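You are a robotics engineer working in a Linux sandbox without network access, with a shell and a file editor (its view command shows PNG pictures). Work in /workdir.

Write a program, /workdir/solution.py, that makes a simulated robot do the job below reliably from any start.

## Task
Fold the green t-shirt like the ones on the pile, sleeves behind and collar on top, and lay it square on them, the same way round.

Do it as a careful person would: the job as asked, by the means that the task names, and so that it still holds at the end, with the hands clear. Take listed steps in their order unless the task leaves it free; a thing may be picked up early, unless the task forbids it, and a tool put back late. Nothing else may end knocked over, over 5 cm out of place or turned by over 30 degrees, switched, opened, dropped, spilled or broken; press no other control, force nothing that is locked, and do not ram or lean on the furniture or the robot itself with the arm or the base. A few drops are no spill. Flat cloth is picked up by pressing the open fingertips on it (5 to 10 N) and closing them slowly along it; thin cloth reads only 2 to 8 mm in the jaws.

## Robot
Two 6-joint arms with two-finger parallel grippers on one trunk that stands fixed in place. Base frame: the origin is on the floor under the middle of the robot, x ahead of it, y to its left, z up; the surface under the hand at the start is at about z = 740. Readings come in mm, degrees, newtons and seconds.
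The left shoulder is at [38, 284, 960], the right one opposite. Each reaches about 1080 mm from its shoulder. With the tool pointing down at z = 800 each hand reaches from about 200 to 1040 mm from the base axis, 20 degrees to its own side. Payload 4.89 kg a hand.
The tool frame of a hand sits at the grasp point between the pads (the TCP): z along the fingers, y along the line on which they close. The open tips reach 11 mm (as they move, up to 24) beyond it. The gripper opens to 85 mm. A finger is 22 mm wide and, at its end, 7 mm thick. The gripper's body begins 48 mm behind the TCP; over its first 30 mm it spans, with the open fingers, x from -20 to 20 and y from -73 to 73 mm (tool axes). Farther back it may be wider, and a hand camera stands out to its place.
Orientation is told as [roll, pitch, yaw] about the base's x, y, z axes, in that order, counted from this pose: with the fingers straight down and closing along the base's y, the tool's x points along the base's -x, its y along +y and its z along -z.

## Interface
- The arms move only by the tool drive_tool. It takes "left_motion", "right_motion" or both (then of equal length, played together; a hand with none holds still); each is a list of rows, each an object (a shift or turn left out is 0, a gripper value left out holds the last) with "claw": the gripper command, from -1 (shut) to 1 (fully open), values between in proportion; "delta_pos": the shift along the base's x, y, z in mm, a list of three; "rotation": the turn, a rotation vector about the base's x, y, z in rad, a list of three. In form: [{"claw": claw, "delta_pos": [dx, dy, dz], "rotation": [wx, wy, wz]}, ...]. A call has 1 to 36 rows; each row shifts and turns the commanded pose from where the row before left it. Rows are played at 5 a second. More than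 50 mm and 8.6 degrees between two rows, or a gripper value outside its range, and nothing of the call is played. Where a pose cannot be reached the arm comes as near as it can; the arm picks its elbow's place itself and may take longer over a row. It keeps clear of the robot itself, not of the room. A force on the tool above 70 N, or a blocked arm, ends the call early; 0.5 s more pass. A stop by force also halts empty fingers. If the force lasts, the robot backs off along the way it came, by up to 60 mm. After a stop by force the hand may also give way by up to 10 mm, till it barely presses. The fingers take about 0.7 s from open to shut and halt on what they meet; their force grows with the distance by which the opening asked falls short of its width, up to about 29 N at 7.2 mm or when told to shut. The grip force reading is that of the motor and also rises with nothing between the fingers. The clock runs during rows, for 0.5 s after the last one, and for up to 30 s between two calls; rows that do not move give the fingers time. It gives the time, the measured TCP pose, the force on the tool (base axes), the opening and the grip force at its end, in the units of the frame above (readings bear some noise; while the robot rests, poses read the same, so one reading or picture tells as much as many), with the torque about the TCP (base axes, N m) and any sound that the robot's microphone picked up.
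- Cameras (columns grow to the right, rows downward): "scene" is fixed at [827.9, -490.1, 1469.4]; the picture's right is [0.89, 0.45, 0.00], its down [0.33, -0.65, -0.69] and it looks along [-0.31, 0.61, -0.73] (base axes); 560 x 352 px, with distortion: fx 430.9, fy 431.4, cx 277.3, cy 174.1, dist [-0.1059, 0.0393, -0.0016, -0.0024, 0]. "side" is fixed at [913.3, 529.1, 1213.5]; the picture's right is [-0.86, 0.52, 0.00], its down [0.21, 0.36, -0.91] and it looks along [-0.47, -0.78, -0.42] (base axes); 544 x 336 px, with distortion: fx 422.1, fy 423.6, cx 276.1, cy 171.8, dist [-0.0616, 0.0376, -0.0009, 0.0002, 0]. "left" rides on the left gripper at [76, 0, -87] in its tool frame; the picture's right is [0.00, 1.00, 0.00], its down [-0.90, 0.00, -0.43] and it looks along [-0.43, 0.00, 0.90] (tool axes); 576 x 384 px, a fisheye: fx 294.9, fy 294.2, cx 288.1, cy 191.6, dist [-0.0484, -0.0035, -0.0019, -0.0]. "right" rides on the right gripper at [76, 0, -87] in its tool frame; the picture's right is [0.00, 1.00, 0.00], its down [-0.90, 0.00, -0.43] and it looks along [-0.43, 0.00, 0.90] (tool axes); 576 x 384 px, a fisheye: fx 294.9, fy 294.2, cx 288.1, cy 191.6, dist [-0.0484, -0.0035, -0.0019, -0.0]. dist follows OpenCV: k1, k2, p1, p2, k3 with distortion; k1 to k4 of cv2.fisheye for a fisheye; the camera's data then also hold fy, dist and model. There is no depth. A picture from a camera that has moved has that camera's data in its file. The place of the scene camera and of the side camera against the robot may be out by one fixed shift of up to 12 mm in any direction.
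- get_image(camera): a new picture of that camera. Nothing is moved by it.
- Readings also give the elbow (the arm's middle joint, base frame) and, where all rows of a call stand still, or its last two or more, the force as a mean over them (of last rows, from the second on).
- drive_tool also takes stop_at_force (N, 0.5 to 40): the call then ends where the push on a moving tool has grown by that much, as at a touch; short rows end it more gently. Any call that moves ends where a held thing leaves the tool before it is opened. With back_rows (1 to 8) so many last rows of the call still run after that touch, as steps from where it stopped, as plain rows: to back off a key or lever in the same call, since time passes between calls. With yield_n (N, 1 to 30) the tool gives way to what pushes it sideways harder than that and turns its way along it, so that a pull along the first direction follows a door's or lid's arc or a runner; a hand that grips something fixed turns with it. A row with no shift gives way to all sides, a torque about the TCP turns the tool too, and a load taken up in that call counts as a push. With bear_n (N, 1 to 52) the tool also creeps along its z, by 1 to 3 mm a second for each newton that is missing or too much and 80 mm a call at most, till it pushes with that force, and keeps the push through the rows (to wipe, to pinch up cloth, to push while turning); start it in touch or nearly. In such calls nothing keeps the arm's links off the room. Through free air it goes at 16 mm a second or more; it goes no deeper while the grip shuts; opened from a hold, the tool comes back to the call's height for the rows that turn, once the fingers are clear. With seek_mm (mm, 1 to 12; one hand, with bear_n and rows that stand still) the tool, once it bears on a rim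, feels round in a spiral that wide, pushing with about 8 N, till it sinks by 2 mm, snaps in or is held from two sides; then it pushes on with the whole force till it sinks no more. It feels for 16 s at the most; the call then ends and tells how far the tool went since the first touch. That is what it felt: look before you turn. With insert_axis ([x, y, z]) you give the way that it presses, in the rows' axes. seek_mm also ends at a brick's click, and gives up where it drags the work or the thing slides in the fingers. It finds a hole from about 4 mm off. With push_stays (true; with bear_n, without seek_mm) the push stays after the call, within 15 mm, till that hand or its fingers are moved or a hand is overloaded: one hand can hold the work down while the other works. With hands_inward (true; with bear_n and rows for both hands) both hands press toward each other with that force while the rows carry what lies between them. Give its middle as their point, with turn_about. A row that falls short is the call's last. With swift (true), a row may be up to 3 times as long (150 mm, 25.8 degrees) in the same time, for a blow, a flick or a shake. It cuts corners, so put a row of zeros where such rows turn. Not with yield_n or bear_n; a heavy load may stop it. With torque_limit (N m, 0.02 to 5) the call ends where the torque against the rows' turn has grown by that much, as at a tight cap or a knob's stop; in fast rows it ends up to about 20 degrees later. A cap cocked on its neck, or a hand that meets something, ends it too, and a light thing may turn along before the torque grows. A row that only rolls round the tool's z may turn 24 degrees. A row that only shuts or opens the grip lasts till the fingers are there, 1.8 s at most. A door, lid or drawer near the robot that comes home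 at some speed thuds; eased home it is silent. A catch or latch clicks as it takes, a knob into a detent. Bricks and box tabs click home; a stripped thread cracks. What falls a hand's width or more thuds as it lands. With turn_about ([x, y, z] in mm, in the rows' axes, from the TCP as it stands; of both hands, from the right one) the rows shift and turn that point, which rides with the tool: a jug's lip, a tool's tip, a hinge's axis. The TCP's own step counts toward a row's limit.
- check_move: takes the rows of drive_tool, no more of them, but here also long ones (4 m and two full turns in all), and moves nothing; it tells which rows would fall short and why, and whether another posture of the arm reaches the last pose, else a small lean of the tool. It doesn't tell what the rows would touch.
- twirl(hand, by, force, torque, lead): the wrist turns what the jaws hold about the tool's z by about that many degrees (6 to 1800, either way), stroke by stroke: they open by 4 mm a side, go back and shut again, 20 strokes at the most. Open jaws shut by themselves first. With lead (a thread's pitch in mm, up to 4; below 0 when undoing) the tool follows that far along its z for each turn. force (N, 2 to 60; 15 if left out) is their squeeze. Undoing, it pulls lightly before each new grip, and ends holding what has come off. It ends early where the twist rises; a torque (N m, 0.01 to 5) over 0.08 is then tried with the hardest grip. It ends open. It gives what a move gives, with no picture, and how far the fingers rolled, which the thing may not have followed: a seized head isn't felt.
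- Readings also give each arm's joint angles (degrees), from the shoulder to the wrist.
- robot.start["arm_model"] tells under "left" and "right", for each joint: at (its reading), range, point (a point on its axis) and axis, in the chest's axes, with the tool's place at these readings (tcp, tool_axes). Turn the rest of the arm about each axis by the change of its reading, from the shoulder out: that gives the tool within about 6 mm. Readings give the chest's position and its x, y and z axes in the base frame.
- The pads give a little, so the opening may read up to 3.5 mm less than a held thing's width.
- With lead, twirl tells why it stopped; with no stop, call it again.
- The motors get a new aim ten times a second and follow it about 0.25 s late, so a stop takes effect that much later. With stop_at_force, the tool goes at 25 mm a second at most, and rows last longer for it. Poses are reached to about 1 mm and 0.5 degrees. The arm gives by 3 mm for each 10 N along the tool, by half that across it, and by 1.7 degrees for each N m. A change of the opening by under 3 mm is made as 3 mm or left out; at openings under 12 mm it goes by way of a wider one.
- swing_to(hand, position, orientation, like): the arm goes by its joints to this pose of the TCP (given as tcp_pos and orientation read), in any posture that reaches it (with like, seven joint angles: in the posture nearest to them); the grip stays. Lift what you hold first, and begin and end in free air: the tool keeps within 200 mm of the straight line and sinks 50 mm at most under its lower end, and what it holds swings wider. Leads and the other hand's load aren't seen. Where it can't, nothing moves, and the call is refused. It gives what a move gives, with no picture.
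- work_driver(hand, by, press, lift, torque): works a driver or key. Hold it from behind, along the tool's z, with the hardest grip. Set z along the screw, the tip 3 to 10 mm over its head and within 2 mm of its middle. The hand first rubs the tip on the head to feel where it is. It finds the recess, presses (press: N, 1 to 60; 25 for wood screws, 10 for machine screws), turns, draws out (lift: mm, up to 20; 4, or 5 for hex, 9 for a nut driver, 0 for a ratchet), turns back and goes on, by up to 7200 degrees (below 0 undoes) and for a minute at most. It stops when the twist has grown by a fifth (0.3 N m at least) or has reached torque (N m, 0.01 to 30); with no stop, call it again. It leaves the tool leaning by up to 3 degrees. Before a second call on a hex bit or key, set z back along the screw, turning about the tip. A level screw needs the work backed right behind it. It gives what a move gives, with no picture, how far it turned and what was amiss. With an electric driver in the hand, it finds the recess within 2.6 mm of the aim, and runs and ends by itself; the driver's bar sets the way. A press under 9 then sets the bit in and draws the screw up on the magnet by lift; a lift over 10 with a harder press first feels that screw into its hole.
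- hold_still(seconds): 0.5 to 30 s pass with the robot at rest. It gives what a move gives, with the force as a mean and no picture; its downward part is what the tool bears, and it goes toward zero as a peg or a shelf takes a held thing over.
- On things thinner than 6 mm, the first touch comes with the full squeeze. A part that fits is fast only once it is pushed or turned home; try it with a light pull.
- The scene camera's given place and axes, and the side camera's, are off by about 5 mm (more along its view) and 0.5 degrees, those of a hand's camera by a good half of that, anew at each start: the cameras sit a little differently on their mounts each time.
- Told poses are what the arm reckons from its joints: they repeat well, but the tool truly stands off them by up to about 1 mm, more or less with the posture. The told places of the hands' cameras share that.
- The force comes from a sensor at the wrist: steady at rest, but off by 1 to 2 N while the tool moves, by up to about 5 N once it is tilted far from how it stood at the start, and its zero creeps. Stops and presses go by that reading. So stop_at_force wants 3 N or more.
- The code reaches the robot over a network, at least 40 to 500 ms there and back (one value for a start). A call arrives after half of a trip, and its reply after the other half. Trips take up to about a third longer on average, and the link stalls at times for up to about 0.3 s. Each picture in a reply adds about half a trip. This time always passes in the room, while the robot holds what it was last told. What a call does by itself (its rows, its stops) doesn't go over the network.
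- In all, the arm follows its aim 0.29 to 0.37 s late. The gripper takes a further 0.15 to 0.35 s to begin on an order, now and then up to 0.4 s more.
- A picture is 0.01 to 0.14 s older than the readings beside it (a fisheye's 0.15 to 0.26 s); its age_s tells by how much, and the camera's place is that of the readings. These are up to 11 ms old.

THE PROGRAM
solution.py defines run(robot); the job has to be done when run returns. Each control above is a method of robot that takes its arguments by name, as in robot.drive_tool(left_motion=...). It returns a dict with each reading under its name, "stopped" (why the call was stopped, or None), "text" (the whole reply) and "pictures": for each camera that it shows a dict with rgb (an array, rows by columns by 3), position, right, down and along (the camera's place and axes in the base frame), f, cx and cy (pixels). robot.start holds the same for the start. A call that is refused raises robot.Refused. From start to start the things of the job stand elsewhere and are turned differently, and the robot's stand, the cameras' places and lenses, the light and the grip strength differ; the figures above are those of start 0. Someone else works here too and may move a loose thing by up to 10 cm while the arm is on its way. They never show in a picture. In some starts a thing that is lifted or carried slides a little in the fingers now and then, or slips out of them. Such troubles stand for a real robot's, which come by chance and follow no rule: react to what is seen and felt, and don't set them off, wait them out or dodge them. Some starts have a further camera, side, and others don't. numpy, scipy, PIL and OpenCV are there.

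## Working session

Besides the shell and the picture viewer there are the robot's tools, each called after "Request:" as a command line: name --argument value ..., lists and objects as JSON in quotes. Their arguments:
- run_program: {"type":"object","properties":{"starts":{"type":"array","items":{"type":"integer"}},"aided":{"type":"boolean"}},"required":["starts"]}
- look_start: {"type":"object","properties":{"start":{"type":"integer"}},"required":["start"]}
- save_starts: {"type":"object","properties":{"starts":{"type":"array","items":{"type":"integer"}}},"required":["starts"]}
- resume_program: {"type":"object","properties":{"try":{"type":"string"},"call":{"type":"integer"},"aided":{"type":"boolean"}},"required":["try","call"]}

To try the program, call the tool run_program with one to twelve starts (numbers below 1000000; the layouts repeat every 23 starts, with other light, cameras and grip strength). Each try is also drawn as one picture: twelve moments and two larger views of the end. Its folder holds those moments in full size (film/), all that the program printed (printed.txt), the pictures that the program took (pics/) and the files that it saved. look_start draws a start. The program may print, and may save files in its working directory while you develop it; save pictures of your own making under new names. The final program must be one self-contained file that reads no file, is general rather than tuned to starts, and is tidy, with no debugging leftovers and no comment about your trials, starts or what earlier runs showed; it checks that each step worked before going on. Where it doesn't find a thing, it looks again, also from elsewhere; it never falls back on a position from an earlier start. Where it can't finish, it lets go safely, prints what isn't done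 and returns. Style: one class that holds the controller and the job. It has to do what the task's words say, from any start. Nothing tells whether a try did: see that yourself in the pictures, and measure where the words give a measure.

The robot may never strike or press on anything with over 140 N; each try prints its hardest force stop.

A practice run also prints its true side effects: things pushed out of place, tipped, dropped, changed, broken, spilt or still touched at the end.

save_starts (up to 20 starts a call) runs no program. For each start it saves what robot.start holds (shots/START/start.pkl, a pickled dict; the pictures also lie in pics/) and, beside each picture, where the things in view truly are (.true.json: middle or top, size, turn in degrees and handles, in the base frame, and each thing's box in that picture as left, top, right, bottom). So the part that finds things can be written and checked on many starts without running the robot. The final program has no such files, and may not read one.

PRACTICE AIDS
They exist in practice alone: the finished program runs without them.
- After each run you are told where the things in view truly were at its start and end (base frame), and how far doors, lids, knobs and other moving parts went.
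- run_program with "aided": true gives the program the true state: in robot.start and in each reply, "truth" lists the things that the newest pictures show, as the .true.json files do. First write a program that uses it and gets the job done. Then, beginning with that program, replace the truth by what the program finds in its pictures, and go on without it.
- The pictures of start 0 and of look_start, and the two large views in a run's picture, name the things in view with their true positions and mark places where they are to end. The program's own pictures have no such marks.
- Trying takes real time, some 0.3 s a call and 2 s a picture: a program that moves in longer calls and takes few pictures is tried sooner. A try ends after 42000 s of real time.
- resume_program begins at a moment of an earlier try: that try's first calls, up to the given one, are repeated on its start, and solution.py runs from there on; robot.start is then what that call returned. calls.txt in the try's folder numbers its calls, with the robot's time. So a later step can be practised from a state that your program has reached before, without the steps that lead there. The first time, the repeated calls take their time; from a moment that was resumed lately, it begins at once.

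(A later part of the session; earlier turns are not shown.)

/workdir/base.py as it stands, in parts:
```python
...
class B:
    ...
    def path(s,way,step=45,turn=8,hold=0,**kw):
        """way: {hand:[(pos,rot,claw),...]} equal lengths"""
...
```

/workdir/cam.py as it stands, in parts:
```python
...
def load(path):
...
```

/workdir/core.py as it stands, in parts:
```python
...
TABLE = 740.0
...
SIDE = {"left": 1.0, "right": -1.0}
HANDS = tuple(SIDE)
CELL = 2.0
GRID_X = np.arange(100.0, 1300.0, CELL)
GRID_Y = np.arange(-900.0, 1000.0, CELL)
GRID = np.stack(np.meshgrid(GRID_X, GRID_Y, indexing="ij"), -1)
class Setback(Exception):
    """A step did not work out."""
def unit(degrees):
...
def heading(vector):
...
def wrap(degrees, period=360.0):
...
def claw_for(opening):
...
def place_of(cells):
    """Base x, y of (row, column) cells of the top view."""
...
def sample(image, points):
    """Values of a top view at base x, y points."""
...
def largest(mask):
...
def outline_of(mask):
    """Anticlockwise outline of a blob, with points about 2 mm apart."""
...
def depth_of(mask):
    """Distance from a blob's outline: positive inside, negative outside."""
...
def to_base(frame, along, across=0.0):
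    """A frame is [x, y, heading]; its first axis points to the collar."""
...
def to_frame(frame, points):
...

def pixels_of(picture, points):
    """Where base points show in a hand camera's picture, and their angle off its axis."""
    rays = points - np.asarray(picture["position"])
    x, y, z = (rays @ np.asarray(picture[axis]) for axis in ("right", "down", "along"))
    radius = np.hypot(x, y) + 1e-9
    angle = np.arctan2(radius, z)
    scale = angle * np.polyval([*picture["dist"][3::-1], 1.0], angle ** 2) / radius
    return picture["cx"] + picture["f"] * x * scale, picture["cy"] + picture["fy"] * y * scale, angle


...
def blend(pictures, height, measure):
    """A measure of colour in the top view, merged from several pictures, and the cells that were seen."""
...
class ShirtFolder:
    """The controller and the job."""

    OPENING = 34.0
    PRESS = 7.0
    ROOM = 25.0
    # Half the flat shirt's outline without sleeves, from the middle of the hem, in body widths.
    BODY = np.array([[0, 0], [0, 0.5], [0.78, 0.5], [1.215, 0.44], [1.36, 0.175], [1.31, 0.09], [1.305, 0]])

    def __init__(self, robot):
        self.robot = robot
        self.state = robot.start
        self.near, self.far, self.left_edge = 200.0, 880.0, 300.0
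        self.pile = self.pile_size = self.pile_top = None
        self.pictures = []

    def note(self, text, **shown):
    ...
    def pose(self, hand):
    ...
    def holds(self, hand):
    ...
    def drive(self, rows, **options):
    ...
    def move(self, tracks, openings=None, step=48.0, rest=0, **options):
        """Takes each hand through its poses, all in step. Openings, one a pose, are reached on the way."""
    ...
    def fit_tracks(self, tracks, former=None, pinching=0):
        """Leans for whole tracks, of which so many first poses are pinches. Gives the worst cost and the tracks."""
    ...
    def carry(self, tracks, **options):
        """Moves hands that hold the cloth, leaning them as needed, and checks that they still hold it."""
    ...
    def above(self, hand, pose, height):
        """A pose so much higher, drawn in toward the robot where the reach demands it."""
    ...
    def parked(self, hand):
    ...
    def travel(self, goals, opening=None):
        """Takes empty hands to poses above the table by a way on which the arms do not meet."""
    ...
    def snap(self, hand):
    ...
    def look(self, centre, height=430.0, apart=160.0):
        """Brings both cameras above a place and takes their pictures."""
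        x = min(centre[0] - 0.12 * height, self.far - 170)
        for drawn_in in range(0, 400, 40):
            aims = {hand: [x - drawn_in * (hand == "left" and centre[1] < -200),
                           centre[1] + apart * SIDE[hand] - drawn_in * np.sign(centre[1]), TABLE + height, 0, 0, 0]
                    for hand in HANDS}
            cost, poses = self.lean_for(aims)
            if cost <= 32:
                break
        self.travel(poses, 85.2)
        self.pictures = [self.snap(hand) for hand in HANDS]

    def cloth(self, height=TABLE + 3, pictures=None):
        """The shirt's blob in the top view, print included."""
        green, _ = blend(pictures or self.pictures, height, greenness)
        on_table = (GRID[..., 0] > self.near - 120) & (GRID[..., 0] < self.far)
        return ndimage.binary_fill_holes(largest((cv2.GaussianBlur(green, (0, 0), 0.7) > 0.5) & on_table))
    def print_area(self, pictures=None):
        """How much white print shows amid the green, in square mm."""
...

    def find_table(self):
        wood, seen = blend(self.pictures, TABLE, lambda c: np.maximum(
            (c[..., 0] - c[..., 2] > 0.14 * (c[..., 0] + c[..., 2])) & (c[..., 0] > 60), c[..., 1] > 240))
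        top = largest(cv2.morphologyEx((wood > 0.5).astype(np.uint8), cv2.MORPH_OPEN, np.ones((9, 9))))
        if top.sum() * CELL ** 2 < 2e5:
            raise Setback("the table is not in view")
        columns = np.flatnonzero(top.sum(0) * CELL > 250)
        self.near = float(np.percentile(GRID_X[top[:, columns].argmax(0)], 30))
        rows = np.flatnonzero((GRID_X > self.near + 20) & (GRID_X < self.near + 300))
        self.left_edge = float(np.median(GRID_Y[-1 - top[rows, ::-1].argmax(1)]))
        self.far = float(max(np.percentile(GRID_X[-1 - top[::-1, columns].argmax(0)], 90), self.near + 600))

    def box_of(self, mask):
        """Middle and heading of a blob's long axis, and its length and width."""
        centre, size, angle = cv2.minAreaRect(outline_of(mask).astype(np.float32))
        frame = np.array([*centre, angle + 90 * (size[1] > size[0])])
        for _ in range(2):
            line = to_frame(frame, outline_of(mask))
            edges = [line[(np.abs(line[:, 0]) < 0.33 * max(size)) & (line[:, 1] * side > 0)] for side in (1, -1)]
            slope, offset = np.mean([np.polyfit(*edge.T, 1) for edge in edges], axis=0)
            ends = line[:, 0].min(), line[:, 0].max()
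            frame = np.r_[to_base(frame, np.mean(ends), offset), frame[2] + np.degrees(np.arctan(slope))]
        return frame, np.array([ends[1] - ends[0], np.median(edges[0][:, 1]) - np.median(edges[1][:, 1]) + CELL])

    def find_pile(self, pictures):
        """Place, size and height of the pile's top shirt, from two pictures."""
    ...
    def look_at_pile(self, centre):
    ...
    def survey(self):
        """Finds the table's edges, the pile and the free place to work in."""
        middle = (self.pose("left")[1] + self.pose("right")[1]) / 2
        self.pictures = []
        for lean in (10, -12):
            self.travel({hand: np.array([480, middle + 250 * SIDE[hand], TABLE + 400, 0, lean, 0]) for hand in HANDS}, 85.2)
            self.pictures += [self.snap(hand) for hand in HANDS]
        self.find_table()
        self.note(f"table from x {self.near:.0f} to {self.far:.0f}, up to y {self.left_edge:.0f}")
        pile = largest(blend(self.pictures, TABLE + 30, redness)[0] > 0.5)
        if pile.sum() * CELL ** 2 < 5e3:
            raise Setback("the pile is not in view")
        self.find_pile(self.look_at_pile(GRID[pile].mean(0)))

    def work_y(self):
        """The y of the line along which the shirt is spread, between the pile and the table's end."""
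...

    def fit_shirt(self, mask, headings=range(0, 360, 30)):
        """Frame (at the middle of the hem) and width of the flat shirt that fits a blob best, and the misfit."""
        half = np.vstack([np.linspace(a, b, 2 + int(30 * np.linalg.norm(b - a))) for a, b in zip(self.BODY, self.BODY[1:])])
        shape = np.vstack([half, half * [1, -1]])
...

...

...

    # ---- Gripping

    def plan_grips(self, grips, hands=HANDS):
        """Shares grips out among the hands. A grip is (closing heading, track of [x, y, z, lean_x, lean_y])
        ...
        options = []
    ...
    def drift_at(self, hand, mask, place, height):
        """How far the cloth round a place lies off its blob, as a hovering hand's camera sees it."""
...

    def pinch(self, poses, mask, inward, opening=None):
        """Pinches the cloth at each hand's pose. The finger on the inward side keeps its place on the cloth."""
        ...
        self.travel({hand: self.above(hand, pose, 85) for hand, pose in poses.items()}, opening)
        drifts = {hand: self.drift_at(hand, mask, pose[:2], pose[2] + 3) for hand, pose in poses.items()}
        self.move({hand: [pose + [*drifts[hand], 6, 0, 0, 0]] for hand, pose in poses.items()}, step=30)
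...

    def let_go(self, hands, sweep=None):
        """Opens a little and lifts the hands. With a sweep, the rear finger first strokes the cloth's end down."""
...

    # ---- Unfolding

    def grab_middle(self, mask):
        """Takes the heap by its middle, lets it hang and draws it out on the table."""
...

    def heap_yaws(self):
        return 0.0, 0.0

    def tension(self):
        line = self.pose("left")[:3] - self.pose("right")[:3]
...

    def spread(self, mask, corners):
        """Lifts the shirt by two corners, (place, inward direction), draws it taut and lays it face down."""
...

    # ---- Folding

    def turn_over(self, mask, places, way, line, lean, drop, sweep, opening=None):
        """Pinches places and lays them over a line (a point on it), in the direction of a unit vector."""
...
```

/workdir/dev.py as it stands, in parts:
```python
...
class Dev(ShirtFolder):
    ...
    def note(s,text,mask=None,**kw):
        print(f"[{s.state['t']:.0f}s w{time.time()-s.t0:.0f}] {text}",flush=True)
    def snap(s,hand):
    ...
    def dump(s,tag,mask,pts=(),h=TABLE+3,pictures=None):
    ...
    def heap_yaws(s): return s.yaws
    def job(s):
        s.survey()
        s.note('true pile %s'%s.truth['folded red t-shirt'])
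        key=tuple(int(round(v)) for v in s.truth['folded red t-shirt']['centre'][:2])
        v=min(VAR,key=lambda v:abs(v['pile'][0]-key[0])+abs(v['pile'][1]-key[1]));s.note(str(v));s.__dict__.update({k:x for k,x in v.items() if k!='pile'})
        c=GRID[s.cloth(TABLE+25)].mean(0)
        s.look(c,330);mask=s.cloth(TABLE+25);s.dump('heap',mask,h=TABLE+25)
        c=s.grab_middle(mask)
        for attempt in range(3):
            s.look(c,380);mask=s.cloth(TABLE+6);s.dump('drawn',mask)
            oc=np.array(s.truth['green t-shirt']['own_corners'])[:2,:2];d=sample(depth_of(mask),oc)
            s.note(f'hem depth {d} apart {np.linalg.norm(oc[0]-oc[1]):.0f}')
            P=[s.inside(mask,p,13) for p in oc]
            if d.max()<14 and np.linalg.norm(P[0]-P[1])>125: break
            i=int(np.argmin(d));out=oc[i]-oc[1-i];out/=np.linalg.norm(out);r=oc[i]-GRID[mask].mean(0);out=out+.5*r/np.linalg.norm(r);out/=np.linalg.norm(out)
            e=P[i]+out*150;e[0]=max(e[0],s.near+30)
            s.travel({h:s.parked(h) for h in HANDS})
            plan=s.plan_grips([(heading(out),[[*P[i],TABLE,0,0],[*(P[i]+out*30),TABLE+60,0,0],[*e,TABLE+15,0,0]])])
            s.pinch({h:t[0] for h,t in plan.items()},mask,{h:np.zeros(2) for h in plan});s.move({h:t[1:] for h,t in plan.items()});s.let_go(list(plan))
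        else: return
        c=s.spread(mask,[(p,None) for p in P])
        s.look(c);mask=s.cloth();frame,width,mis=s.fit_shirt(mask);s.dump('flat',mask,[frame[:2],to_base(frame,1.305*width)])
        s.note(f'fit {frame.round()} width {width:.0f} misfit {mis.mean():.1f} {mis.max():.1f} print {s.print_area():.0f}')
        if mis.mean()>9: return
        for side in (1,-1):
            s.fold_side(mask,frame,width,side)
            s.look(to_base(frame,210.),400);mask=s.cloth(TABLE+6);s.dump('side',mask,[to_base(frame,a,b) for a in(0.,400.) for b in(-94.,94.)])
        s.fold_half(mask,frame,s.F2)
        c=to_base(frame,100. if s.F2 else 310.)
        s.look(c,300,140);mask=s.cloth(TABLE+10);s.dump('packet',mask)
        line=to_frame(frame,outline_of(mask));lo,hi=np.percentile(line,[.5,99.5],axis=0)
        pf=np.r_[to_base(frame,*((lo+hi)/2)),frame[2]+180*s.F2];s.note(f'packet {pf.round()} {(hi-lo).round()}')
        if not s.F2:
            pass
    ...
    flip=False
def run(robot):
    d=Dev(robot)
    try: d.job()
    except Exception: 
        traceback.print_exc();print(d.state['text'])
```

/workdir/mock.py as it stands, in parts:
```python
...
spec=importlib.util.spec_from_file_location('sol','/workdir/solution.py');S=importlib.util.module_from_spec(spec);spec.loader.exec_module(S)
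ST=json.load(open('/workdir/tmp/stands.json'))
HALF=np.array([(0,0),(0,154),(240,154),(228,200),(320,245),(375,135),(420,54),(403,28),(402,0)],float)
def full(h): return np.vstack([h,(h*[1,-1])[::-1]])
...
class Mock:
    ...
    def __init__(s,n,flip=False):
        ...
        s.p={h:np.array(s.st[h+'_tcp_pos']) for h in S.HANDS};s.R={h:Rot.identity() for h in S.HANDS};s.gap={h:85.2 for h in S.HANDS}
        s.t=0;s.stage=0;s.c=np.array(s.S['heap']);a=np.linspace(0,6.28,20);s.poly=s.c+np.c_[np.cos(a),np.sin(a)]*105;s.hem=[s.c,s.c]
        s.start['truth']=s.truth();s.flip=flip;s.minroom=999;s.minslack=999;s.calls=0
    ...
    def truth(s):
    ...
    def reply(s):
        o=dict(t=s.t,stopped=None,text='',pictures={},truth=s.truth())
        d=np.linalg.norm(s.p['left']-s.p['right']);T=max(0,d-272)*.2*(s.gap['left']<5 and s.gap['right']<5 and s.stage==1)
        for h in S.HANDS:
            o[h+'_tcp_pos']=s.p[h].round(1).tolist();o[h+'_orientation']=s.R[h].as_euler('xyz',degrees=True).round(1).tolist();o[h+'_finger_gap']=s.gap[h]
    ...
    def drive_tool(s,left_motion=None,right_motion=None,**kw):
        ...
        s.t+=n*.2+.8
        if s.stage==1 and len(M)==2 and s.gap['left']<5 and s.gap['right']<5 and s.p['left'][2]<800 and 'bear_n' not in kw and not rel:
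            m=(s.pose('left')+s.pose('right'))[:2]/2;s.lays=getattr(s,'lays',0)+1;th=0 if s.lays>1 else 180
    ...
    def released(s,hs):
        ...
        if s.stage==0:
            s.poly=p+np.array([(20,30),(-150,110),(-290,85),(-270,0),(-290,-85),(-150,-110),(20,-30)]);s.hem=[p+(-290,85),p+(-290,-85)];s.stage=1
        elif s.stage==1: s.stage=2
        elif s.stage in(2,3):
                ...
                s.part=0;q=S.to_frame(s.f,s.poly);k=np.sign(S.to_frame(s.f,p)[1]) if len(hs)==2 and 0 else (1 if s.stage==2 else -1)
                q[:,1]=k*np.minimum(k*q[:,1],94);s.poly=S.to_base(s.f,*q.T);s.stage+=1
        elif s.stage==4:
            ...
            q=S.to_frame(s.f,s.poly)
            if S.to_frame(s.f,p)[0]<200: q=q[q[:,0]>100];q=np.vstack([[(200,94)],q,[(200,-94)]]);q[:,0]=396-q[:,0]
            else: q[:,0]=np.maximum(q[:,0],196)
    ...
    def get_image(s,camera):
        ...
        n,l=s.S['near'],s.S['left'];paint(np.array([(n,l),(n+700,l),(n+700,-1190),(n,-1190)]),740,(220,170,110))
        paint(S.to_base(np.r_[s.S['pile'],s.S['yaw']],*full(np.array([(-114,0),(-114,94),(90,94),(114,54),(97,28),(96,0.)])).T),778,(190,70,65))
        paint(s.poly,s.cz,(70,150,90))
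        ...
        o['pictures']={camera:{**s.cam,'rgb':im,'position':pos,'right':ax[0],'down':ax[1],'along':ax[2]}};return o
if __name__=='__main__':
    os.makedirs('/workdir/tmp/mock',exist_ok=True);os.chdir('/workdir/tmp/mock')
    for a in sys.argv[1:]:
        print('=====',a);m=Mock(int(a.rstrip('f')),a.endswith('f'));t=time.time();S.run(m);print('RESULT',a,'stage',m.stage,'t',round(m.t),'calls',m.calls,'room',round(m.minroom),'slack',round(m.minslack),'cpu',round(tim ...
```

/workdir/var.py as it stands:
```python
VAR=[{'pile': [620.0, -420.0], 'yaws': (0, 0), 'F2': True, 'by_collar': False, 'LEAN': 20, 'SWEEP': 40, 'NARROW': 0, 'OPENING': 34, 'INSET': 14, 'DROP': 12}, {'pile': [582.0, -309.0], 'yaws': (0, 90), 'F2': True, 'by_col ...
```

View /workdir/tmp/a.jpg

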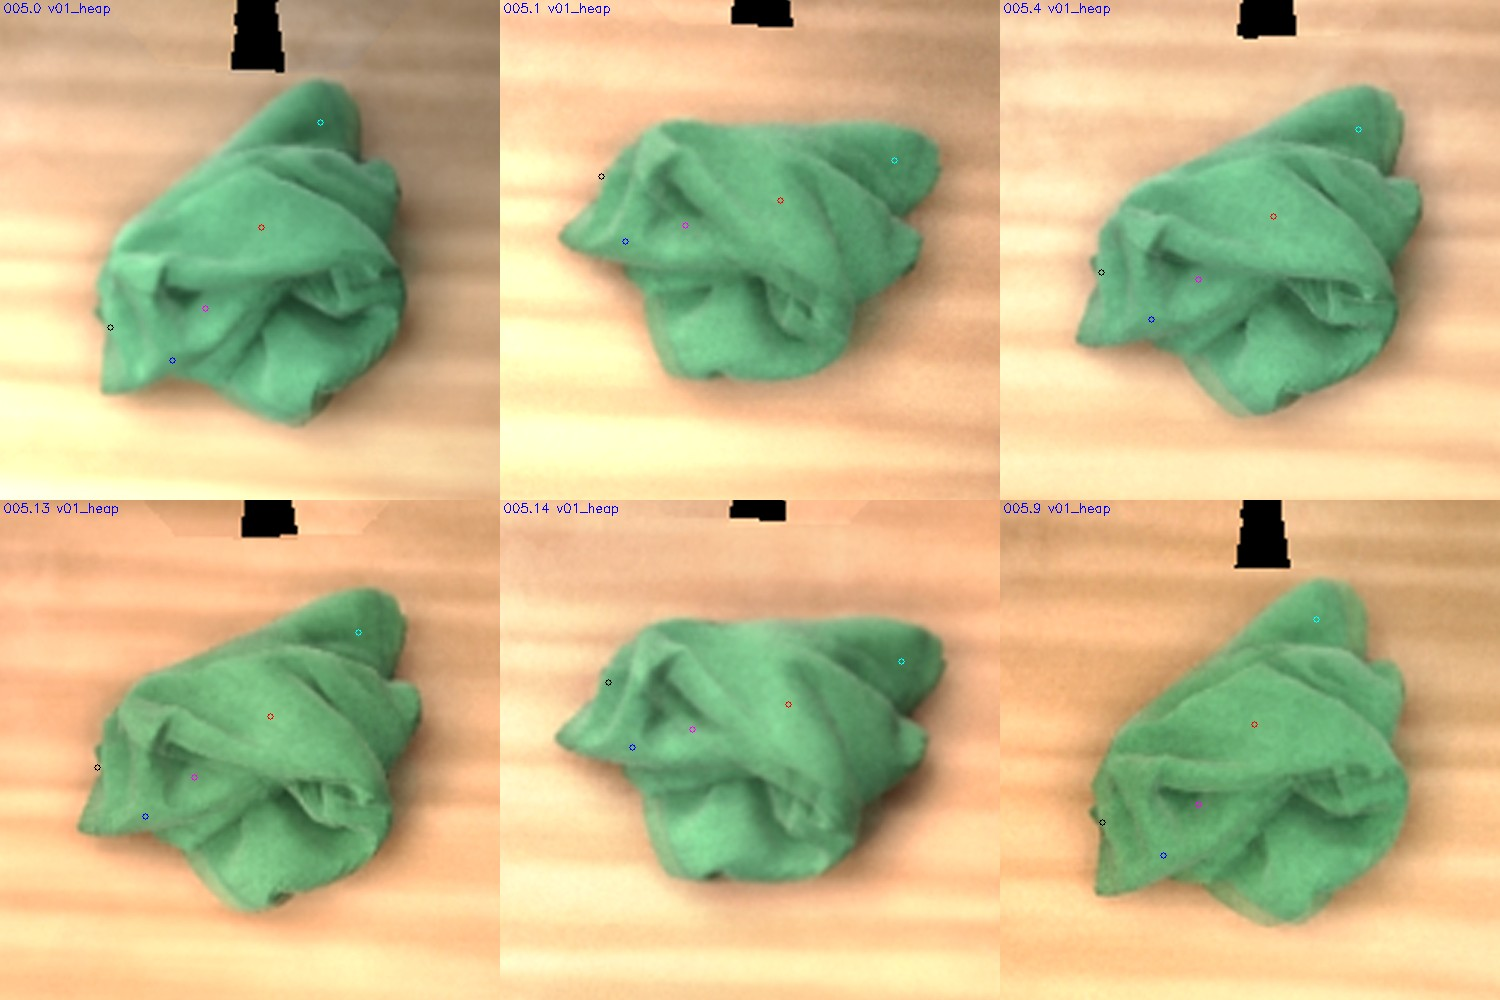

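```bash
cd /workdir
cut -c1-170 runs/005_start13/calls.txt | sed -n '44,50p;72,80p;108,113p'; grep -h -E "pile at|table from" runs/005_start*/printed.txt | cut -c1-70 | paste - -; python3 - <<'E'
import numpy as np,cv2,sys
sys.path.insert(0,'.')
import core as C
d=np.load('runs/005_start13/v04_flat.npz');m=d['mask'];o=C.outline_of(m)
f=np.array([873,54,-179.]);q=C.to_frame(f,o)
ap=cv2.approxPolyDP(q.astype('f4'),3,True)[:,0];print(ap.round().astype(int).tolist())
d=np.load('runs/005_start19/v05_flat.npz');m=d['mask'];o=C.outline_of(m)
f=np.array([859,-20,178.]);q=C.to_frame(f,o)
ap=cv2.approxPolyDP(q.astype('f4'),3,True)[:,0];print(ap.round().astype(int).tolist())
d=np.load('runs/005_start9/v04_flat.npz');m=d['mask'];o=C.outline_of(m)
ap=cv2.approxPolyDP(o.astype('f4'),4,True)[:,0];print(ap.round().astype(int).tolist())
E
```

```text
44 86.5 s drive_tool
45 87.8 s drive_tool
46 89.2 s drive_tool
47 90.5 s drive_tool
48 91.8 s drive_tool
49 96.8 s drive_tool
50 96.9 s get_image
72 128.9 s drive_tool
73 129.0 s get_image
74 129.4 s get_image
75 130.9 s drive_tool
76 133.8 s drive_tool
77 137.6 s drive_tool
78 137.6 s get_image
79 137.8 s get_image
80 137.9 s get_image
108 181.6 s get_image
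109 181.8 s get_image
110 185.1 s drive_tool
111 185.2 s get_image
112 185.3 s get_image
113 188.7 s drive_tool
[4s w21] table from x 448 to 1142, up to y 388	[10s w40] pile at [ 618. -420.    7.], [218. 176.] mm, top 773
[5s w27] table from x 396 to 1084, up to y 386	[12s w54] pile at [ 576. -306.  -14.], [218. 177.] mm, top 769
[5s w26] table from x 432 to 1140, up to y 434	[11s w49] pile at [ 636. -420.   10.], [218. 177.] mm, top 776
[5s w29] table from x 200 to 898, up to y 492	[12s w53] pile at [ 373. -338.  -12.], [221. 177.] mm, top 765
[4s w19] table from x 394 to 1106, up to y 350	[9s w39] pile at [ 719. -355.  -25.], [221. 179.] mm, top 774
[4s w19] table from x 244 to 948, up to y 346	[8s w37] pile at [ 468. -546.   24.], [219. 178.] mm, top 779
[4s w19] table from x 406 to 1102, up to y -112	[9s w40] pile at [ 615. -367.  -17.], [219. 178.] mm, top 775
[5s w28] table from x 298 to 990, up to y 384	[13s w55] pile at [ 488. -383.   26.], [218. 176.] mm, top 769
[4s w25] table from x 396 to 1094, up to y 436	[10s w48] pile at [ 724. -428.    4.], [218. 176.] mm, top 775
[4s w20] table from x 200 to 894, up to y 392	[8s w40] pile at [ 543. -322.    7.], [218. 176.] mm, top 773
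[4s w19] table from x 198 to 894, up to y 490	[8s w37] pile at [ 487. -350.   -5.], [218. 176.] mm, top 776
[4s w20] table from x 446 to 1156, up to y 436	[10s w43] pile at [ 774. -296.   31.], [219. 177.] mm, top 774
[[341, 226], [328, 230], [254, 191], [259, 159], [254, 154], [23, 149], [11, 141], [2, 122], [-1, 100], [-3, -127], [1, -156], [14, -158], [107, -148], [249, -149], [253, -152], [249, -187], [326, -223], [335, -221], [349, -191], [351, -178], [369, -152], [382, -114], [401, -97], [433, -47], [429, 3], [437, 39], [417, 72], [380, 156], [355, 190]]
[[314, 222], [304, 222], [230, 187], [234, 154], [230, 148], [6, 155], [-1, 125], [2, 17], [-1, -5], [7, -114], [1, -137], [5, -144], [17, -149], [208, -157], [231, -172], [236, -189], [243, -192], [281, -188], [321, -176], [330, -169], [401, -56], [398, -7], [409, 30], [398, 44], [359, 140], [338, 171], [318, 191], [320, 208]]
[[566, -83], [586, -94], [720, -54], [782, -64], [880, -58], [909, -46], [913, -36], [894, 14], [914, 183], [911, 248], [892, 240], [636, 291], [614, 236], [573, 56], [536, 69], [496, 28]]
```

```bash
cd /workdir; python3 mont.py tmp/a.jpg 4 380 runs/005_start16/pics/00{2,3,5,6}_*.png runs/005_start19/pics/00{2,3,5,6}_*.png
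```

```text
(no output)
```

View /workdir/tmp/a.jpg

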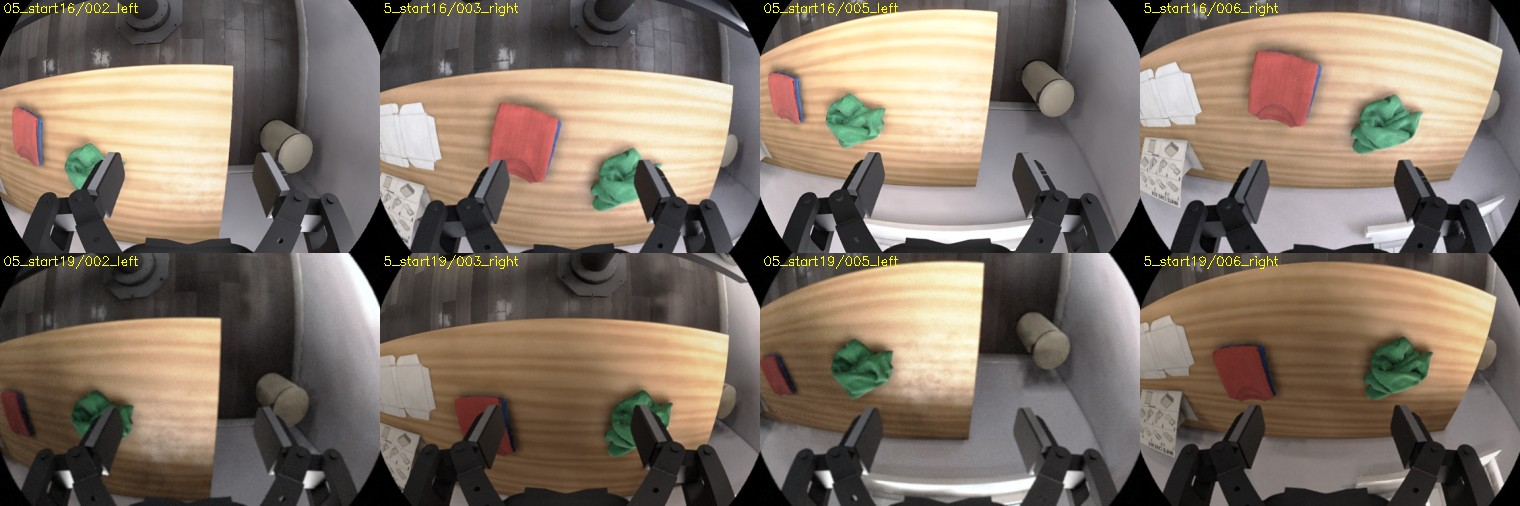

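```bash
cd /workdir; cp core.py tmp/core_005.py; python3 - <<'E'
s=open('core.py').read()
def between(a,b,new):
    global s
    i=s.index(a);j=s.index(b,i) if b else len(s);s=s[:i]+new+s[j:]
s=s.replace('''def pixels_of(picture, points):''','''def points_along(polygon, spacing=6.0):
    corners = np.vstack([polygon, polygon[:1]])
    return np.vstack([np.linspace(a, b, 1 + int(np.linalg.norm(b - a) / spacing), endpoint=False)
                      for a, b in zip(corners, corners[1:])])


def fit_shape(mask, polygon, headings):
    """The frame in which a polygon holds a blob and shares the most outline with it."""
    cell, size = 4.0, 300
    filled = cv2.fillPoly(np.zeros((size, size), np.uint8), [np.int32((polygon[:, ::-1] / cell + size / 3) * 16)], 1, shift=4)
    depth = depth_of(filled) * cell / CELL
    merit = (np.exp(-(depth / 9) ** 2) + np.clip((depth + 10) / 30, -2, 0)).astype(np.float32)
    middle = GRID[mask].mean(0)
    line = outline_of(mask)[::2]

    def score(frame):
        return ndimage.map_coordinates(merit, to_frame(frame, line).T / cell + size / 3, order=1, mode="nearest").sum()

    frames = []
    for way in headings:
        cells = to_frame(np.r_[middle, way], line) / cell
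        corner = cells.min(0)
        cells = np.minimum(np.round(cells - corner), size - 2).astype(int)
        stencil = np.zeros(cells.max(0) + 1, np.float32)
        np.add.at(stencil, tuple(cells.T), 1)
        scores = cv2.matchTemplate(merit, stencil, cv2.TM_CCORR)
        shift = (np.array(np.unravel_index(np.argmax(scores), scores.shape)) - size / 3 - corner) * cell
        frames.append(np.r_[to_base(np.r_[middle, way], *-shift), way])
    fits = [optimize.minimize(lambda frame: -score(frame), start, method="Nelder-Mead", options={
        "initial_simplex": np.vstack([start, start + np.diag([4, 4, 1.5])]), "xatol": 0.2, "fatol": 0.1})
        for start in sorted(frames, key=score)[-5:]]
    return min(fits, key=lambda fit: fit.fun).x


def pixels_of(picture, points):''')
between('    # Half the flat shirt','    def __init__','''    # Half the flat shirt's outline, from the middle of the hem to the middle of the collar, in body widths.
    HALF = np.array([[0, 0], [0, 0.5], [0.835, 0.5], [0.825, 0.62], [1.105, 0.737], [1.235, 0.5], [1.43, 0.14], [1.41, 0]])
    HEM, CUFF, SHOULDER, NECK = 1, 4, 5, 6

''')
between('    def find_table','    def box_of','''    def find_table(self):
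        def woodiness(colours):
            red, _, blue = np.moveaxis(colours, -1, 0)
            return ((red - blue > 0.14 * (red + blue)) & (red > 60)) | (red > 235)

        wood, _ = blend(self.pictures, TABLE, woodiness)
        top = largest(cv2.morphologyEx((wood > 0.5).astype(np.uint8), cv2.MORPH_OPEN, np.ones((9, 9))))
        if top.sum() * CELL ** 2 < 2e5:
            raise Setback("the table is not in view")
        columns = np.flatnonzero(top.sum(0) * CELL > 250)
        self.near = float(np.percentile(GRID_X[top[:, columns].argmax(0)], 40))
        rows = np.flatnonzero((GRID_X > self.near + 20) & (GRID_X < self.near + 400))
        self.left_edge = float(np.percentile(GRID_Y[-1 - top[rows, ::-1].argmax(1)], 60))
        self.far = float(np.percentile(GRID_X[-1 - top[::-1, columns].argmax(0)], 60))

''')
between('    def fit_shirt','    # ---- Gripping','''    def shape(self, folded=()):
        """The shirt's outline in its frame, with these sides (+1, -1) folded in."""
        half = self.HALF * self.width
        narrow = np.vstack([half[:self.HEM + 1], half[self.SHOULDER:]])
        narrow[2, 0] = np.interp(self.pile_size[1] / 2, *narrow[[3, 2], ::-1].T)
        narrow[1:3, 1] = self.pile_size[1] / 2
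        return np.vstack([narrow if 1 in folded else half, ((narrow if -1 in folded else half) * [1, -1])[-2:0:-1]])

    def misfits(self, mask, frame, folded=()):
        """How far the hem, the sides and the collar end lie off the shape, each at its worst but for a few points."""
        points = points_along(self.shape(folded))
        off = np.abs(sample(depth_of(mask), to_base(frame, *points.T)))
        along, across = points.T / self.width
        parts = [(along < 0.01) & (np.abs(across) < 0.4), (along > 0.15) & (along < 0.75), (along > 1.25) & (np.abs(across) < 0.3)]
        return np.array([np.percentile(off[part], 85) for part in parts])

''')
between('    def let_go','    # ---- Unfolding','''    def let_go(self, hands, opening=22.0):
        """Opens a little and lifts the hands."""
        poses = {hand: self.pose(hand) for hand in hands}
        self.drive({hand: [{"claw": claw_for(opening)}] for hand in hands})
        self.move({hand: [self.above(hand, pose, height) for height in (30, 90)] for hand, pose in poses.items()}, step=30)

''')
s=s.replace('def pinch(self, poses, mask, inward, opening=None):','def pinch(self, poses, mask, inward, opening=None, height=TABLE + 3):').replace('self.drift_at(hand, mask, pose[:2], pose[2] + 3)','self.drift_at(hand, mask, pose[:2], height)')
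between('    def grab_middle','    def tension','')
between('    def spread','    # ---- Folding','''    def pick_grips(self, mask, frame):
        """Two places to hang the shirt from: the hem's corners if they show, else other ends of its outline.
        Also tells whether they are the hem's, of which the first is on the frame's left."""
        depth = depth_of(mask)
        shared = np.abs(sample(depth, to_base(frame, *points_along(self.shape()).T))) < 12
        self.note(f"shared {shared.mean():.2f}")
        if shared.mean() > 0.33 and mask.sum() * CELL ** 2 > 0.75 * self.width ** 2:
            pairs = [((self.HEM, 1), (self.HEM, -1))] + [
                ((one, side), (other, side * turn)) for one, other, turn in (
                    (self.CUFF, self.CUFF, -1), (self.CUFF, self.NECK, -1), (self.CUFF, self.HEM, 1), (self.CUFF, self.NECK, 1))
                for side in (1, -1)]
            for pair in pairs:
                marks = np.array([to_base(frame, *(self.HALF[mark] * [1, side] * self.width)) for mark, side in pair])
                if (np.abs(sample(depth, marks)) < (50 if pair is pairs[0] else 25)).all():
                    return [self.inside(mask, mark, self.BITE) for mark in marks], pair is pairs[0]
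        rim = place_of(cv2.convexHull(np.argwhere(depth >= self.BITE).astype(np.int32))[:, 0])
        chords = np.linalg.norm(rim[:, None] - rim[None], axis=-1)
        return list(rim[list(np.unravel_index(np.argmax(chords), chords.shape))]), False

    def spread(self, mask, places, hem, face_up, height):
        """Lifts the shirt by two places, draws it taut and lays it out, face down if they are the hem's corners."""
        line = places[0] - places[1]
        plan = self.plan_grips([(heading(line) + 90, [[*place, TABLE, 0, 0], [*place, TABLE + 150, 0, 0]]) for place in places])
        if plan is None:
            raise Setback("the shirt is out of reach")
        self.pinch({hand: track[0] for hand, track in plan.items()}, mask, {hand: np.zeros(2) for hand in HANDS},
                   None if hem else self.WIDE, height)
        first_in_right = np.linalg.norm(plan["right"][0][:2] - places[0]) < 1
        away = not hem or first_in_right != face_up
        y, x = self.work_y(), max(self.near + (25 if hem else 45), 340)
        turn = wrap(90 - heading(plan["left"][0][:2] - plan["right"][0][:2]))
        yaws = {hand: 90.0 * np.sign(plan[hand][0][3] + turn + 1e-6) for hand in HANDS}

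        def both(x, z, span):
            return {hand: [x, y + SIDE[hand] * span / 2, TABLE + z, yaws[hand], 0, 0] for hand in HANDS}

        def along(stops):
            return {hand: [stop[hand] for stop in stops] for hand in HANDS}

        span = max(min(np.linalg.norm(line) - 25, 260), 190)
        self.carry(along([{hand: plan[hand][1] for hand in HANDS}, both(x + 130, 490, span)]), rest=2)
        slack, pull = self.tension(), 0.0
        while span < 520 and pull < 1.2:
            span += 18 if pull > 0.4 or hem else 26
            self.carry(along([both(x + 130, 490, span)]), rest=2)
            pull = self.tension() - slack
            self.note(f"span {span:.0f} tension {pull:.2f} slack {slack:.2f}")
        span -= min(4 + 3 * pull, 16)
        self.before_release({})
        ends = [x + 430 - run if not away else x + run for run, _ in self.LAY]
        self.carry(along([both(end, z, span) for end, (_, z) in zip(ends, self.LAY)]), step=42)
        self.before_release({})
        self.let_go(HANDS)
        return np.array([x + 215, y])

    LAY = [(0, 470), (0, 405), (60, 320), (170, 190), (290, 80), (380, 30), (425, 12)]
    BITE, WIDE = 13.0, 40.0

''')
between('    def turn_over',None,'''    def turn_over(self, mask, places, way, line, lean, drop, opening, height):
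        """Pinches places and lays them over a line (a point on it), in the direction of a unit vector."""
        grips = []
        for place in places:
            held = place + way * opening / 2
            arm = (line - held) @ way
            track = [[*place, TABLE, 0, 0]]
            for part, rise in ((0.25, 0.45), (0.8, 0.8), (1.3, 0.65), (1.75, 0.3)):
                track.append([*(held + way * arm * part), TABLE + max(rise * arm, 4) + drop * part / 2, *(way * lean * part / 2)])
            track.append([*(held + way * (2 * arm - self.BULGE)), TABLE + drop, *(way * lean)])
            grips.append((heading(way), track))
        plan = self.plan_grips(grips)
        if plan is None and len(places) > 1:
            for place in places:
                self.turn_over(mask, [place], way, line, lean, drop, opening, height)
            return
        if plan is None:
            raise Setback("the fold is out of reach")
        self.pinch({hand: track[0] for hand, track in plan.items()}, mask, {hand: way for hand in plan}, opening, height)
        self.move({hand: track[1:] for hand, track in plan.items()}, step=32, rest=1)
        if not all(self.holds(hand) for hand in plan):
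            raise Setback("the cloth slipped out")
        self.before_release(plan)
        self.let_go(list(plan))

    def before_release(self, plan):
        pass

    BULGE, INSET, LEAN, DROP, NARROW, LEAN2, OPEN3, INSET3, SLOW = 8.0, 16.0, 20.0, 12.0, 7.0, 25.0, 44.0, 12.0, 28.0
    RISE = 0.0

    def inside(self, mask, place, depth):
        """The point nearest to a place that lies so deep in a blob."""
        points = GRID[depth_of(mask) >= depth]
        return points[np.argmin(np.linalg.norm(points - place, axis=1))]

    def fold_side(self, mask, frame, side):
        line = to_frame(frame, outline_of(mask))
        hem = np.median(line[(np.abs(line[:, 1] - side * 90) < 30) & (line[:, 0] < 100), 0])
        edge = line[(np.abs(line[:, 0] - hem - 33) < 12) & (line[:, 1] * side > 0)]
        sleeve = line[line[:, 0] > 0.95 * self.width]
        reach = (sleeve[:, 1] * side).max()
        outer = sleeve[sleeve[:, 1] * side > reach - 25].mean(0)
        places = [to_base(frame, hem + 28.0, np.median(edge[:, 1]) - side * self.INSET),
                  self.inside(mask, to_base(frame, outer[0], outer[1] - side * 8), 16)]
        half = self.pile_size[1] / 2 - self.NARROW
        self.turn_over(mask, places, -side * unit(frame[2] + 90), to_base(frame, 0.0, side * half),
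                       self.LEAN, self.DROP, self.OPENING, TABLE + 4)

    def fold_half(self, mask, frame):
        line = to_frame(frame, outline_of(mask))
        top = line[:, 0].max()
        crease = top - self.pile_size[0] - 24
        places = []
        for side in (1, -1):
            end = line[line[:, 0] > top - 110]
            across = side * (np.percentile(side * end[:, 1], 90) - 24)
            places.append(to_base(frame, end[np.abs(end[:, 1] - across) < 6, 0].max() - 24, across))
        self.turn_over(mask, places, -unit(frame[2]), to_base(frame, crease), self.LEAN2, 24.0, 40.0, TABLE + 8)
        return to_base(frame, crease - self.pile_size[0] / 2)

    def lay_on_pile(self, mask, frame, size):
        """Carries the folded shirt by the middle of its fold. Its frame is at its middle."""
        inset, opening = self.INSET3, self.OPEN3
        place = to_base(frame, inset - size[0] / 2)
        ahead = unit(self.pile[2])
        turn = wrap(self.pile[2] - frame[2])
        target = to_base(self.pile, inset + opening / 2 - 8 - (self.pile_size[0] + size[0]) / 4)
        length = size[0] - inset - opening / 2
        top = self.pile_top
        curve = [(length + 25, length + 40), (length + 15, length - 5), (0.7 * length, 0.6 * length + self.RISE),
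                 (0.35 * length, 0.3 * length + self.RISE), (15, 30), (0, 20)]
        best = np.inf, None
        self.travel({"left": self.parked("left") + [0, 200, 0, 0, 0, 0]})
        for yaw, extra in itertools.product(wrap(frame[2] + 90, 180) + np.array([-180, 0, 180]), (-360, 0, 360)):
            if abs(turn + extra) > 215 or abs(yaw) > 150 or abs(yaw + turn + extra) > 150:
                continue
            back = unit(frame[2])
            track = [[*place, TABLE, yaw, 0, 0], [*(place + back * 50), TABLE + 100, yaw, 0, 0],
                     [*(place + back * 140), top + length + 40, yaw, 0, 0]]
            track += [[*(target + ahead * behind), top + above, yaw + turn + extra, 0, 0] for behind, above in curve]
            cost, fitted = self.fit_tracks({"right": track}, pinching=1)
            cost += 0.02 * abs(turn + extra)
            if cost < best[0]:
                best = cost, fitted["right"]
        if best[1] is None:
            raise Setback("the pile is out of reach")
        self.pinch({"right": best[1][0]}, mask, {"right": unit(frame[2])}, opening, TABLE + 22)
        self.move({"right": best[1][1:3]}, step=32, rest=1)
        self.before_release({})
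        self.move({"right": best[1][3:4]}, step=40, rest=2)
        self.before_release({})
        self.move({"right": best[1][4:]}, step=self.SLOW, rest=1)
        self.before_release({})
        self.let_go(["right"], 30.0)
''')
s=s.replace('''        self.find_pile(self.look_at_pile(GRID[pile].mean(0)))
''','''        self.find_pile(self.look_at_pile(GRID[pile].mean(0)))
        self.width = 1.39 * self.pile_size[0]
''')
s=s.replace("self.pile = self.pile_size = self.pile_top = None","self.pile = self.pile_size = self.pile_top = self.width = None")
s=s.replace('''        self.pictures = [self.snap(hand) for hand in HANDS]

    def cloth(self, height=TABLE + 3, pictures=None):
        """The shirt's blob in the top view, print included."""
        green, _ = blend(pictures or self.pictures, height, greenness)
''','''        self.pictures = [self.snap(hand) for hand in HANDS]

    def cloth(self, height=TABLE + 3, pictures=None):
        """The shirt's blob in the top view, print included."""
        green, _ = blend(pictures or self.pictures, height, greenness)
''')
open('core.py','w').write(s)
E
cat > t1.py <<'E'
import sys,glob,json,numpy as np,cv2,time
import core as C
def pic(f,op=85.2):
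    J=json.load(open(f.replace('.png','.json')));J['rgb']=cv2.imread(f)[...,::-1].copy();J['opening']=op;return J
class R: start={'t':0}
if __name__=='__main__':
  ST=json.load(open('tmp/stands.json'))
  for d in sorted(glob.glob('runs/005_start*')):
    s=C.ShirtFolder(R);s.pictures=[pic(f) for f in sorted(glob.glob(d+'/pics/00[2356]_*.png'))];s.find_table();n=d.split('start')[1]
    print(n,s.near,s.far-s.near,s.left_edge,ST[n]['near'],ST[n]['left'])
  s.pile_size=np.array([219,177.]);s.width=304.
  for f in ['13/v04_flat','19/v05_flat','9/v04_flat','10/v04_flat','13/v03_drawn','19/v02_drawn']:
    m=np.load(f'runs/005_start{f}.npz')['mask'];t=time.time();fr=C.fit_shape(m,s.shape(),range(0,360,6));print(f,fr.round(),s.misfits(m,fr).round(),s.pick_grips(m,fr),round(time.time()-t,2))
  for f,fo in [('13/v05_side',(1,)),('13/v06_side',(1,-1)),('19/v06_side',(1,)),('19/v07_side',(1,-1))]:
    m=np.load(f'runs/005_start{f}.npz')['mask'];fr=C.fit_shape(m,s.shape(fo),range(150,210,3));print(f,fr.round(),s.misfits(m,fr,fo).round())
E
python3 t1.py
```

```text
0 448.0 692.0 388.0 452 388
1 396.0 688.0 386.0 400 392
10 438.0 700.0 436.0 440 444
11 202.0 694.0 492.0 220 488
13 396.0 708.0 350.0 396 352
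14 244.0 702.0 346.0 256 360
16 406.0 696.0 384.0 396 384
17 298.0 692.0 384.0 312 384
19 396.0 694.0 436.0 400 436
21 200.0 692.0 392.0 216 388
4 200.0 694.0 490.0 200 488
9 446.0 704.0 438.0 448 436
0 s: shared 0.99
13/v04_flat [874.  52. 181.] [2. 2. 3.] ([array([854., -80.]), array([860., 200.])], True) 0.15
0 s: shared 0.70
19/v05_flat [890. -26. 176.] [37.  2.  4.] ([array([ 840., -160.]), array([848., 116.])], True) 0.14
0 s: shared 0.59
9/v04_flat [780. 264. 257.] [  2.  11. 103.] ([array([900., 228.]), array([644., 278.])], True) 0.19
0 s: shared 0.32
10/v04_flat [904. -30. 180.] [ 5. 58. 94.] ([array([570.,  68.]), array([ 886., -118.])], False) 0.15
0 s: shared 0.30
13/v03_drawn [671. 137. 248.] [  6.  74. 255.] ([array([804.,  56.]), array([508., 166.])], False) 0.1
0 s: shared 0.24
19/v02_drawn [ 551. -313.   48.] [248. 206.  39.] ([array([838.,  -8.]), array([590., -42.])], False) 0.1
13/v05_side [873.  77. 179.] [1. 2. 3.]
13/v06_side [866.  24. 177.] [12. 34. 34.]
19/v06_side [892. -22. 178.] [38.  6.  6.]
19/v07_side [894. -31. 178.] [38. 11.  7.]
```

```bash
cd /workdir; python3 - <<'E'
s=open('dev.py').read()
i=s.index('    def heap_yaws');j=s.index('def run(robot)')
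s=s[:i]+'''    def job(s):
        s.survey()
        s.note('true pile %s'%s.truth.get('folded red t-shirt'))
        v=min(VAR,key=lambda v:abs(v['pile'][0]-s.pile[0])+abs(v['pile'][1]-s.pile[1]));s.note(str(v));s.__dict__.update({k:x for k,x in v.items() if k!='pile'})
        c=GRID[s.cloth(TABLE+25)].mean(0);h=TABLE+12;ok=False
        for attempt in range(5):
            s.look(c,330 if attempt==0 else 430,130 if attempt==0 else 160);mask=s.cloth(h)
            frame=fit_shape(mask,s.shape(),range(0,360,6));mis=s.misfits(mask,frame);pr=s.print_area();places,hem=s.pick_grips(mask,frame)
            s.dump('u',mask,list(places)+list(to_base(frame,*s.shape().T)),h);s.note(f'fit {frame.round()} mis {mis.round()} print {pr:.0f} hem {hem}')
            if pr<600 and (mis<[42,16,18]).all() and abs(wrap(frame[2],180))<15: ok=True;break
            if attempt==4: break
            try: c=s.spread(mask,places,hem,pr>600,h);h=TABLE+3
            except Setback as e:
                s.note('SETBACK %s | %s'%(e,s.state['stopped']));s.let_go(HANDS,40);c=(s.pose('left')+s.pose('right'))[:2]/2
        if not ok: return
        folded=()
        for side in (1,-1):
            s.fold_side(mask,frame,side);folded+=(side,)
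            s.look(to_base(frame,220.),400,130);mask=s.cloth(TABLE+8)
            frame=fit_shape(mask,s.shape(folded),frame[2]+np.arange(-12,13,3));s.dump('side',mask,to_base(frame,*s.shape(folded).T),TABLE+8)
            s.note(f'fit {frame.round()} mis {s.misfits(mask,frame,folded).round()}')
        c=s.fold_half(mask,frame)
        c=to_base(frame,100.)
        pics=s.look_at_pile(s.pile[:2]);s.find_pile(pics)
        s.look(c,330,110);mask=s.cloth(TABLE+22)
        line=to_frame(frame,outline_of(mask));lo,hi=np.percentile(line,[2,98],axis=0)
        pf=np.r_[to_base(frame,*((lo+hi)/2)),frame[2]+180];s.dump('packet',mask,[to_base(pf,a*(hi-lo)[0]/2,b*(hi-lo)[1]/2) for a in(-1,1) for b in(-1,1)],TABLE+22);s.note(f'packet {pf.round()} {(hi-lo).round()}')
        s.extra('scene','side')
        s.lay_on_pile(mask,pf,hi-lo)
        pics=s.look_at_pile(s.pile[:2]);mask=s.cloth(s.pile_top+25,pics);s.dump('done',mask,[to_base(s.pile,a*s.pile_size[0]/2,b*s.pile_size[1]/2) for a in(-1,1) for b in(-1,1)],s.pile_top+25,pics)
        line=to_frame(s.pile,outline_of(mask));s.note('final %s'%np.percentile(line,[2,98],axis=0).round().tolist())
        s.extra('scene','side')
'''+'''def run(robot):
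    d=Dev(robot)
    try: d.job()
    except Exception as e:
        d.note(traceback.format_exc()+d.state['text']);print('EXC',str(e)[:100])
'''
s=s.replace('''print(f"[{s.state['t']:.0f}s w{time.time()-s.t0:.0f}] {text}",flush=True)''','''open('log.txt','a').write(f"[{s.state['t']:.0f}s w{time.time()-s.t0:.0f}] {text}\\n")''')
open('dev.py','w').write(s)
import json
ST=json.load(open('tmp/stands.json'))
V=[]
for i,n in enumerate([0,2,3,4,7,9,11,12,14,17,20,21]):
    V.append(dict(pile=ST[str(n)]['pile'],OPENING=[26,34][i%2],LEAN=[20,20,40][i%3],DROP=[12,12,16][i%3],INSET=[16,16,11,11][i%4],LEAN2=[25,45][(i//2)%2],OPEN3=[44,32,44,56][i%4],INSET3=[12,8,22,14][i%4],SLOW=[28,44,18][i%3],RISE=[0,15][(i//3)%2],BITE=[13,17][(i//6)%2]))
open('var.py','w').write('\nVAR='+repr(V)+'\n')
m=open('mock.py').read()
m=m.replace("HALF=np.array([(0,0),(0,154),(240,154),(228,200),(320,245),(375,135),(420,54),(403,28),(402,0)],float)","HALF=S.ShirtFolder.HALF*304")
m=m.replace("s.poly=s.c+np.c_[np.cos(a),np.sin(a)]*105","s.poly=S.to_base(np.r_[s.c,-55.],np.cos(a)*130,np.sin(a)*85)")
m=m.replace("and s.stage==1)\n","and s.stage<2)\n")
i=m.index("        if s.stage==1 and len(M)==2");j=m.index("        if rel:")
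m=m[:i]+'''        if s.stage<2 and len(M)==2 and s.gap['left']<5 and s.gap['right']<5 and s.p['left'][2]<800 and 'bear_n' not in kw and not rel:
            m=(s.pose('left')+s.pose('right'))[:2]/2;th=180 if m[0]>s.S['near']+300 and m[0]>600 else 0
            if s.stage==0:
                s.f=np.r_[m+(-410,-60),20.];q=full(HALF);q[:,1]=np.minimum(q[:,1],152);s.poly=S.to_base(s.f,*q.T);s.white=s.flip
            else: s.f=np.r_[m-15*S.unit(th),th];s.poly=S.to_base(s.f,*full(HALF).T);s.white=False
'''+m[j:]
i=m.index("            s.poly=p+np.array([(20,30)");j=m.index("        elif s.stage==1: s.stage=2")
m=m[:i]+"            s.stage=1\n"+m[j:]
m=m.replace("q[:,0]=396-q[:,0]","q[:,0]=412-q[:,0]").replace("(200,94)],q,[(200,-94)]","(206,90)],q,[(206,-90)]").replace("k*q[:,1],94)","k*q[:,1],90)").replace("(-114,0),(-114,94),(90,94),(114,54),(97,28),(96,0.)","(-109,0),(-109,88),(90,88),(109,54),(97,28),(96,0.)")
m=m.replace("print('=====',a);","print('=====',a);open('log.txt','a').write('===== '+a+'\\n');")
open('mock.py','w').write(m)
E
cat core.py dev.py var.py > solution.py; rm -f tmp/mock/log.txt
(python3 mock.py 0 2 3 4 7 9 0f > tmp/m1.txt 2>&1 &) ; python3 mock.py 11 12 14 17 20 21 12f > tmp/m2.txt 2>&1; sleep 15; cat tmp/m1.txt tmp/m2.txt | grep -v =====; grep -E "SETBACK|Error" tmp/mock/log.txt
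```

```text
RESULT 0 stage 6 t 173 calls 60 room 27 slack 0 cpu 14
RESULT 2 stage 6 t 173 calls 60 room 30 slack 2 cpu 13
RESULT 3 stage 3 t 113 calls 50 room 116 slack -6 cpu 10
RESULT 4 stage 6 t 172 calls 60 room 31 slack 3 cpu 15
RESULT 7 stage 6 t 172 calls 60 room 22 slack 0 cpu 13
RESULT 9 stage 6 t 173 calls 60 room 23 slack 2 cpu 11
RESULT 0f stage 6 t 173 calls 60 room 23 slack 0 cpu 16
RESULT 11 stage 6 t 175 calls 62 room 33 slack 1 cpu 13
RESULT 12 stage 6 t 174 calls 61 room 22 slack 0 cpu 14
RESULT 14 stage 6 t 175 calls 61 room 23 slack 8 cpu 14
RESULT 17 stage 6 t 172 calls 61 room 31 slack 0 cpu 12
   !! slack [104.46325084] [-15.90300912] [ 470.  547. 1320.  -90.    0.    0.] [ 410.  270. 1320.   90.  -14.  -14.]
RESULT 20 stage 4 t 161 calls 69 room 87 slack -16 cpu 10
RESULT 21 stage 6 t 174 calls 61 room 24 slack 1 cpu 11
EXC the fold is out of reach
RESULT 12f stage 4 t 115 calls 41 room 22 slack 0 cpu 10
[59s w5] SETBACK the way is out of reach | None
[100s w7] SETBACK the way is out of reach | None
[107s w8] SETBACK the shirt is out of reach | None
[60s w7] SETBACK the way is out of reach | None
```

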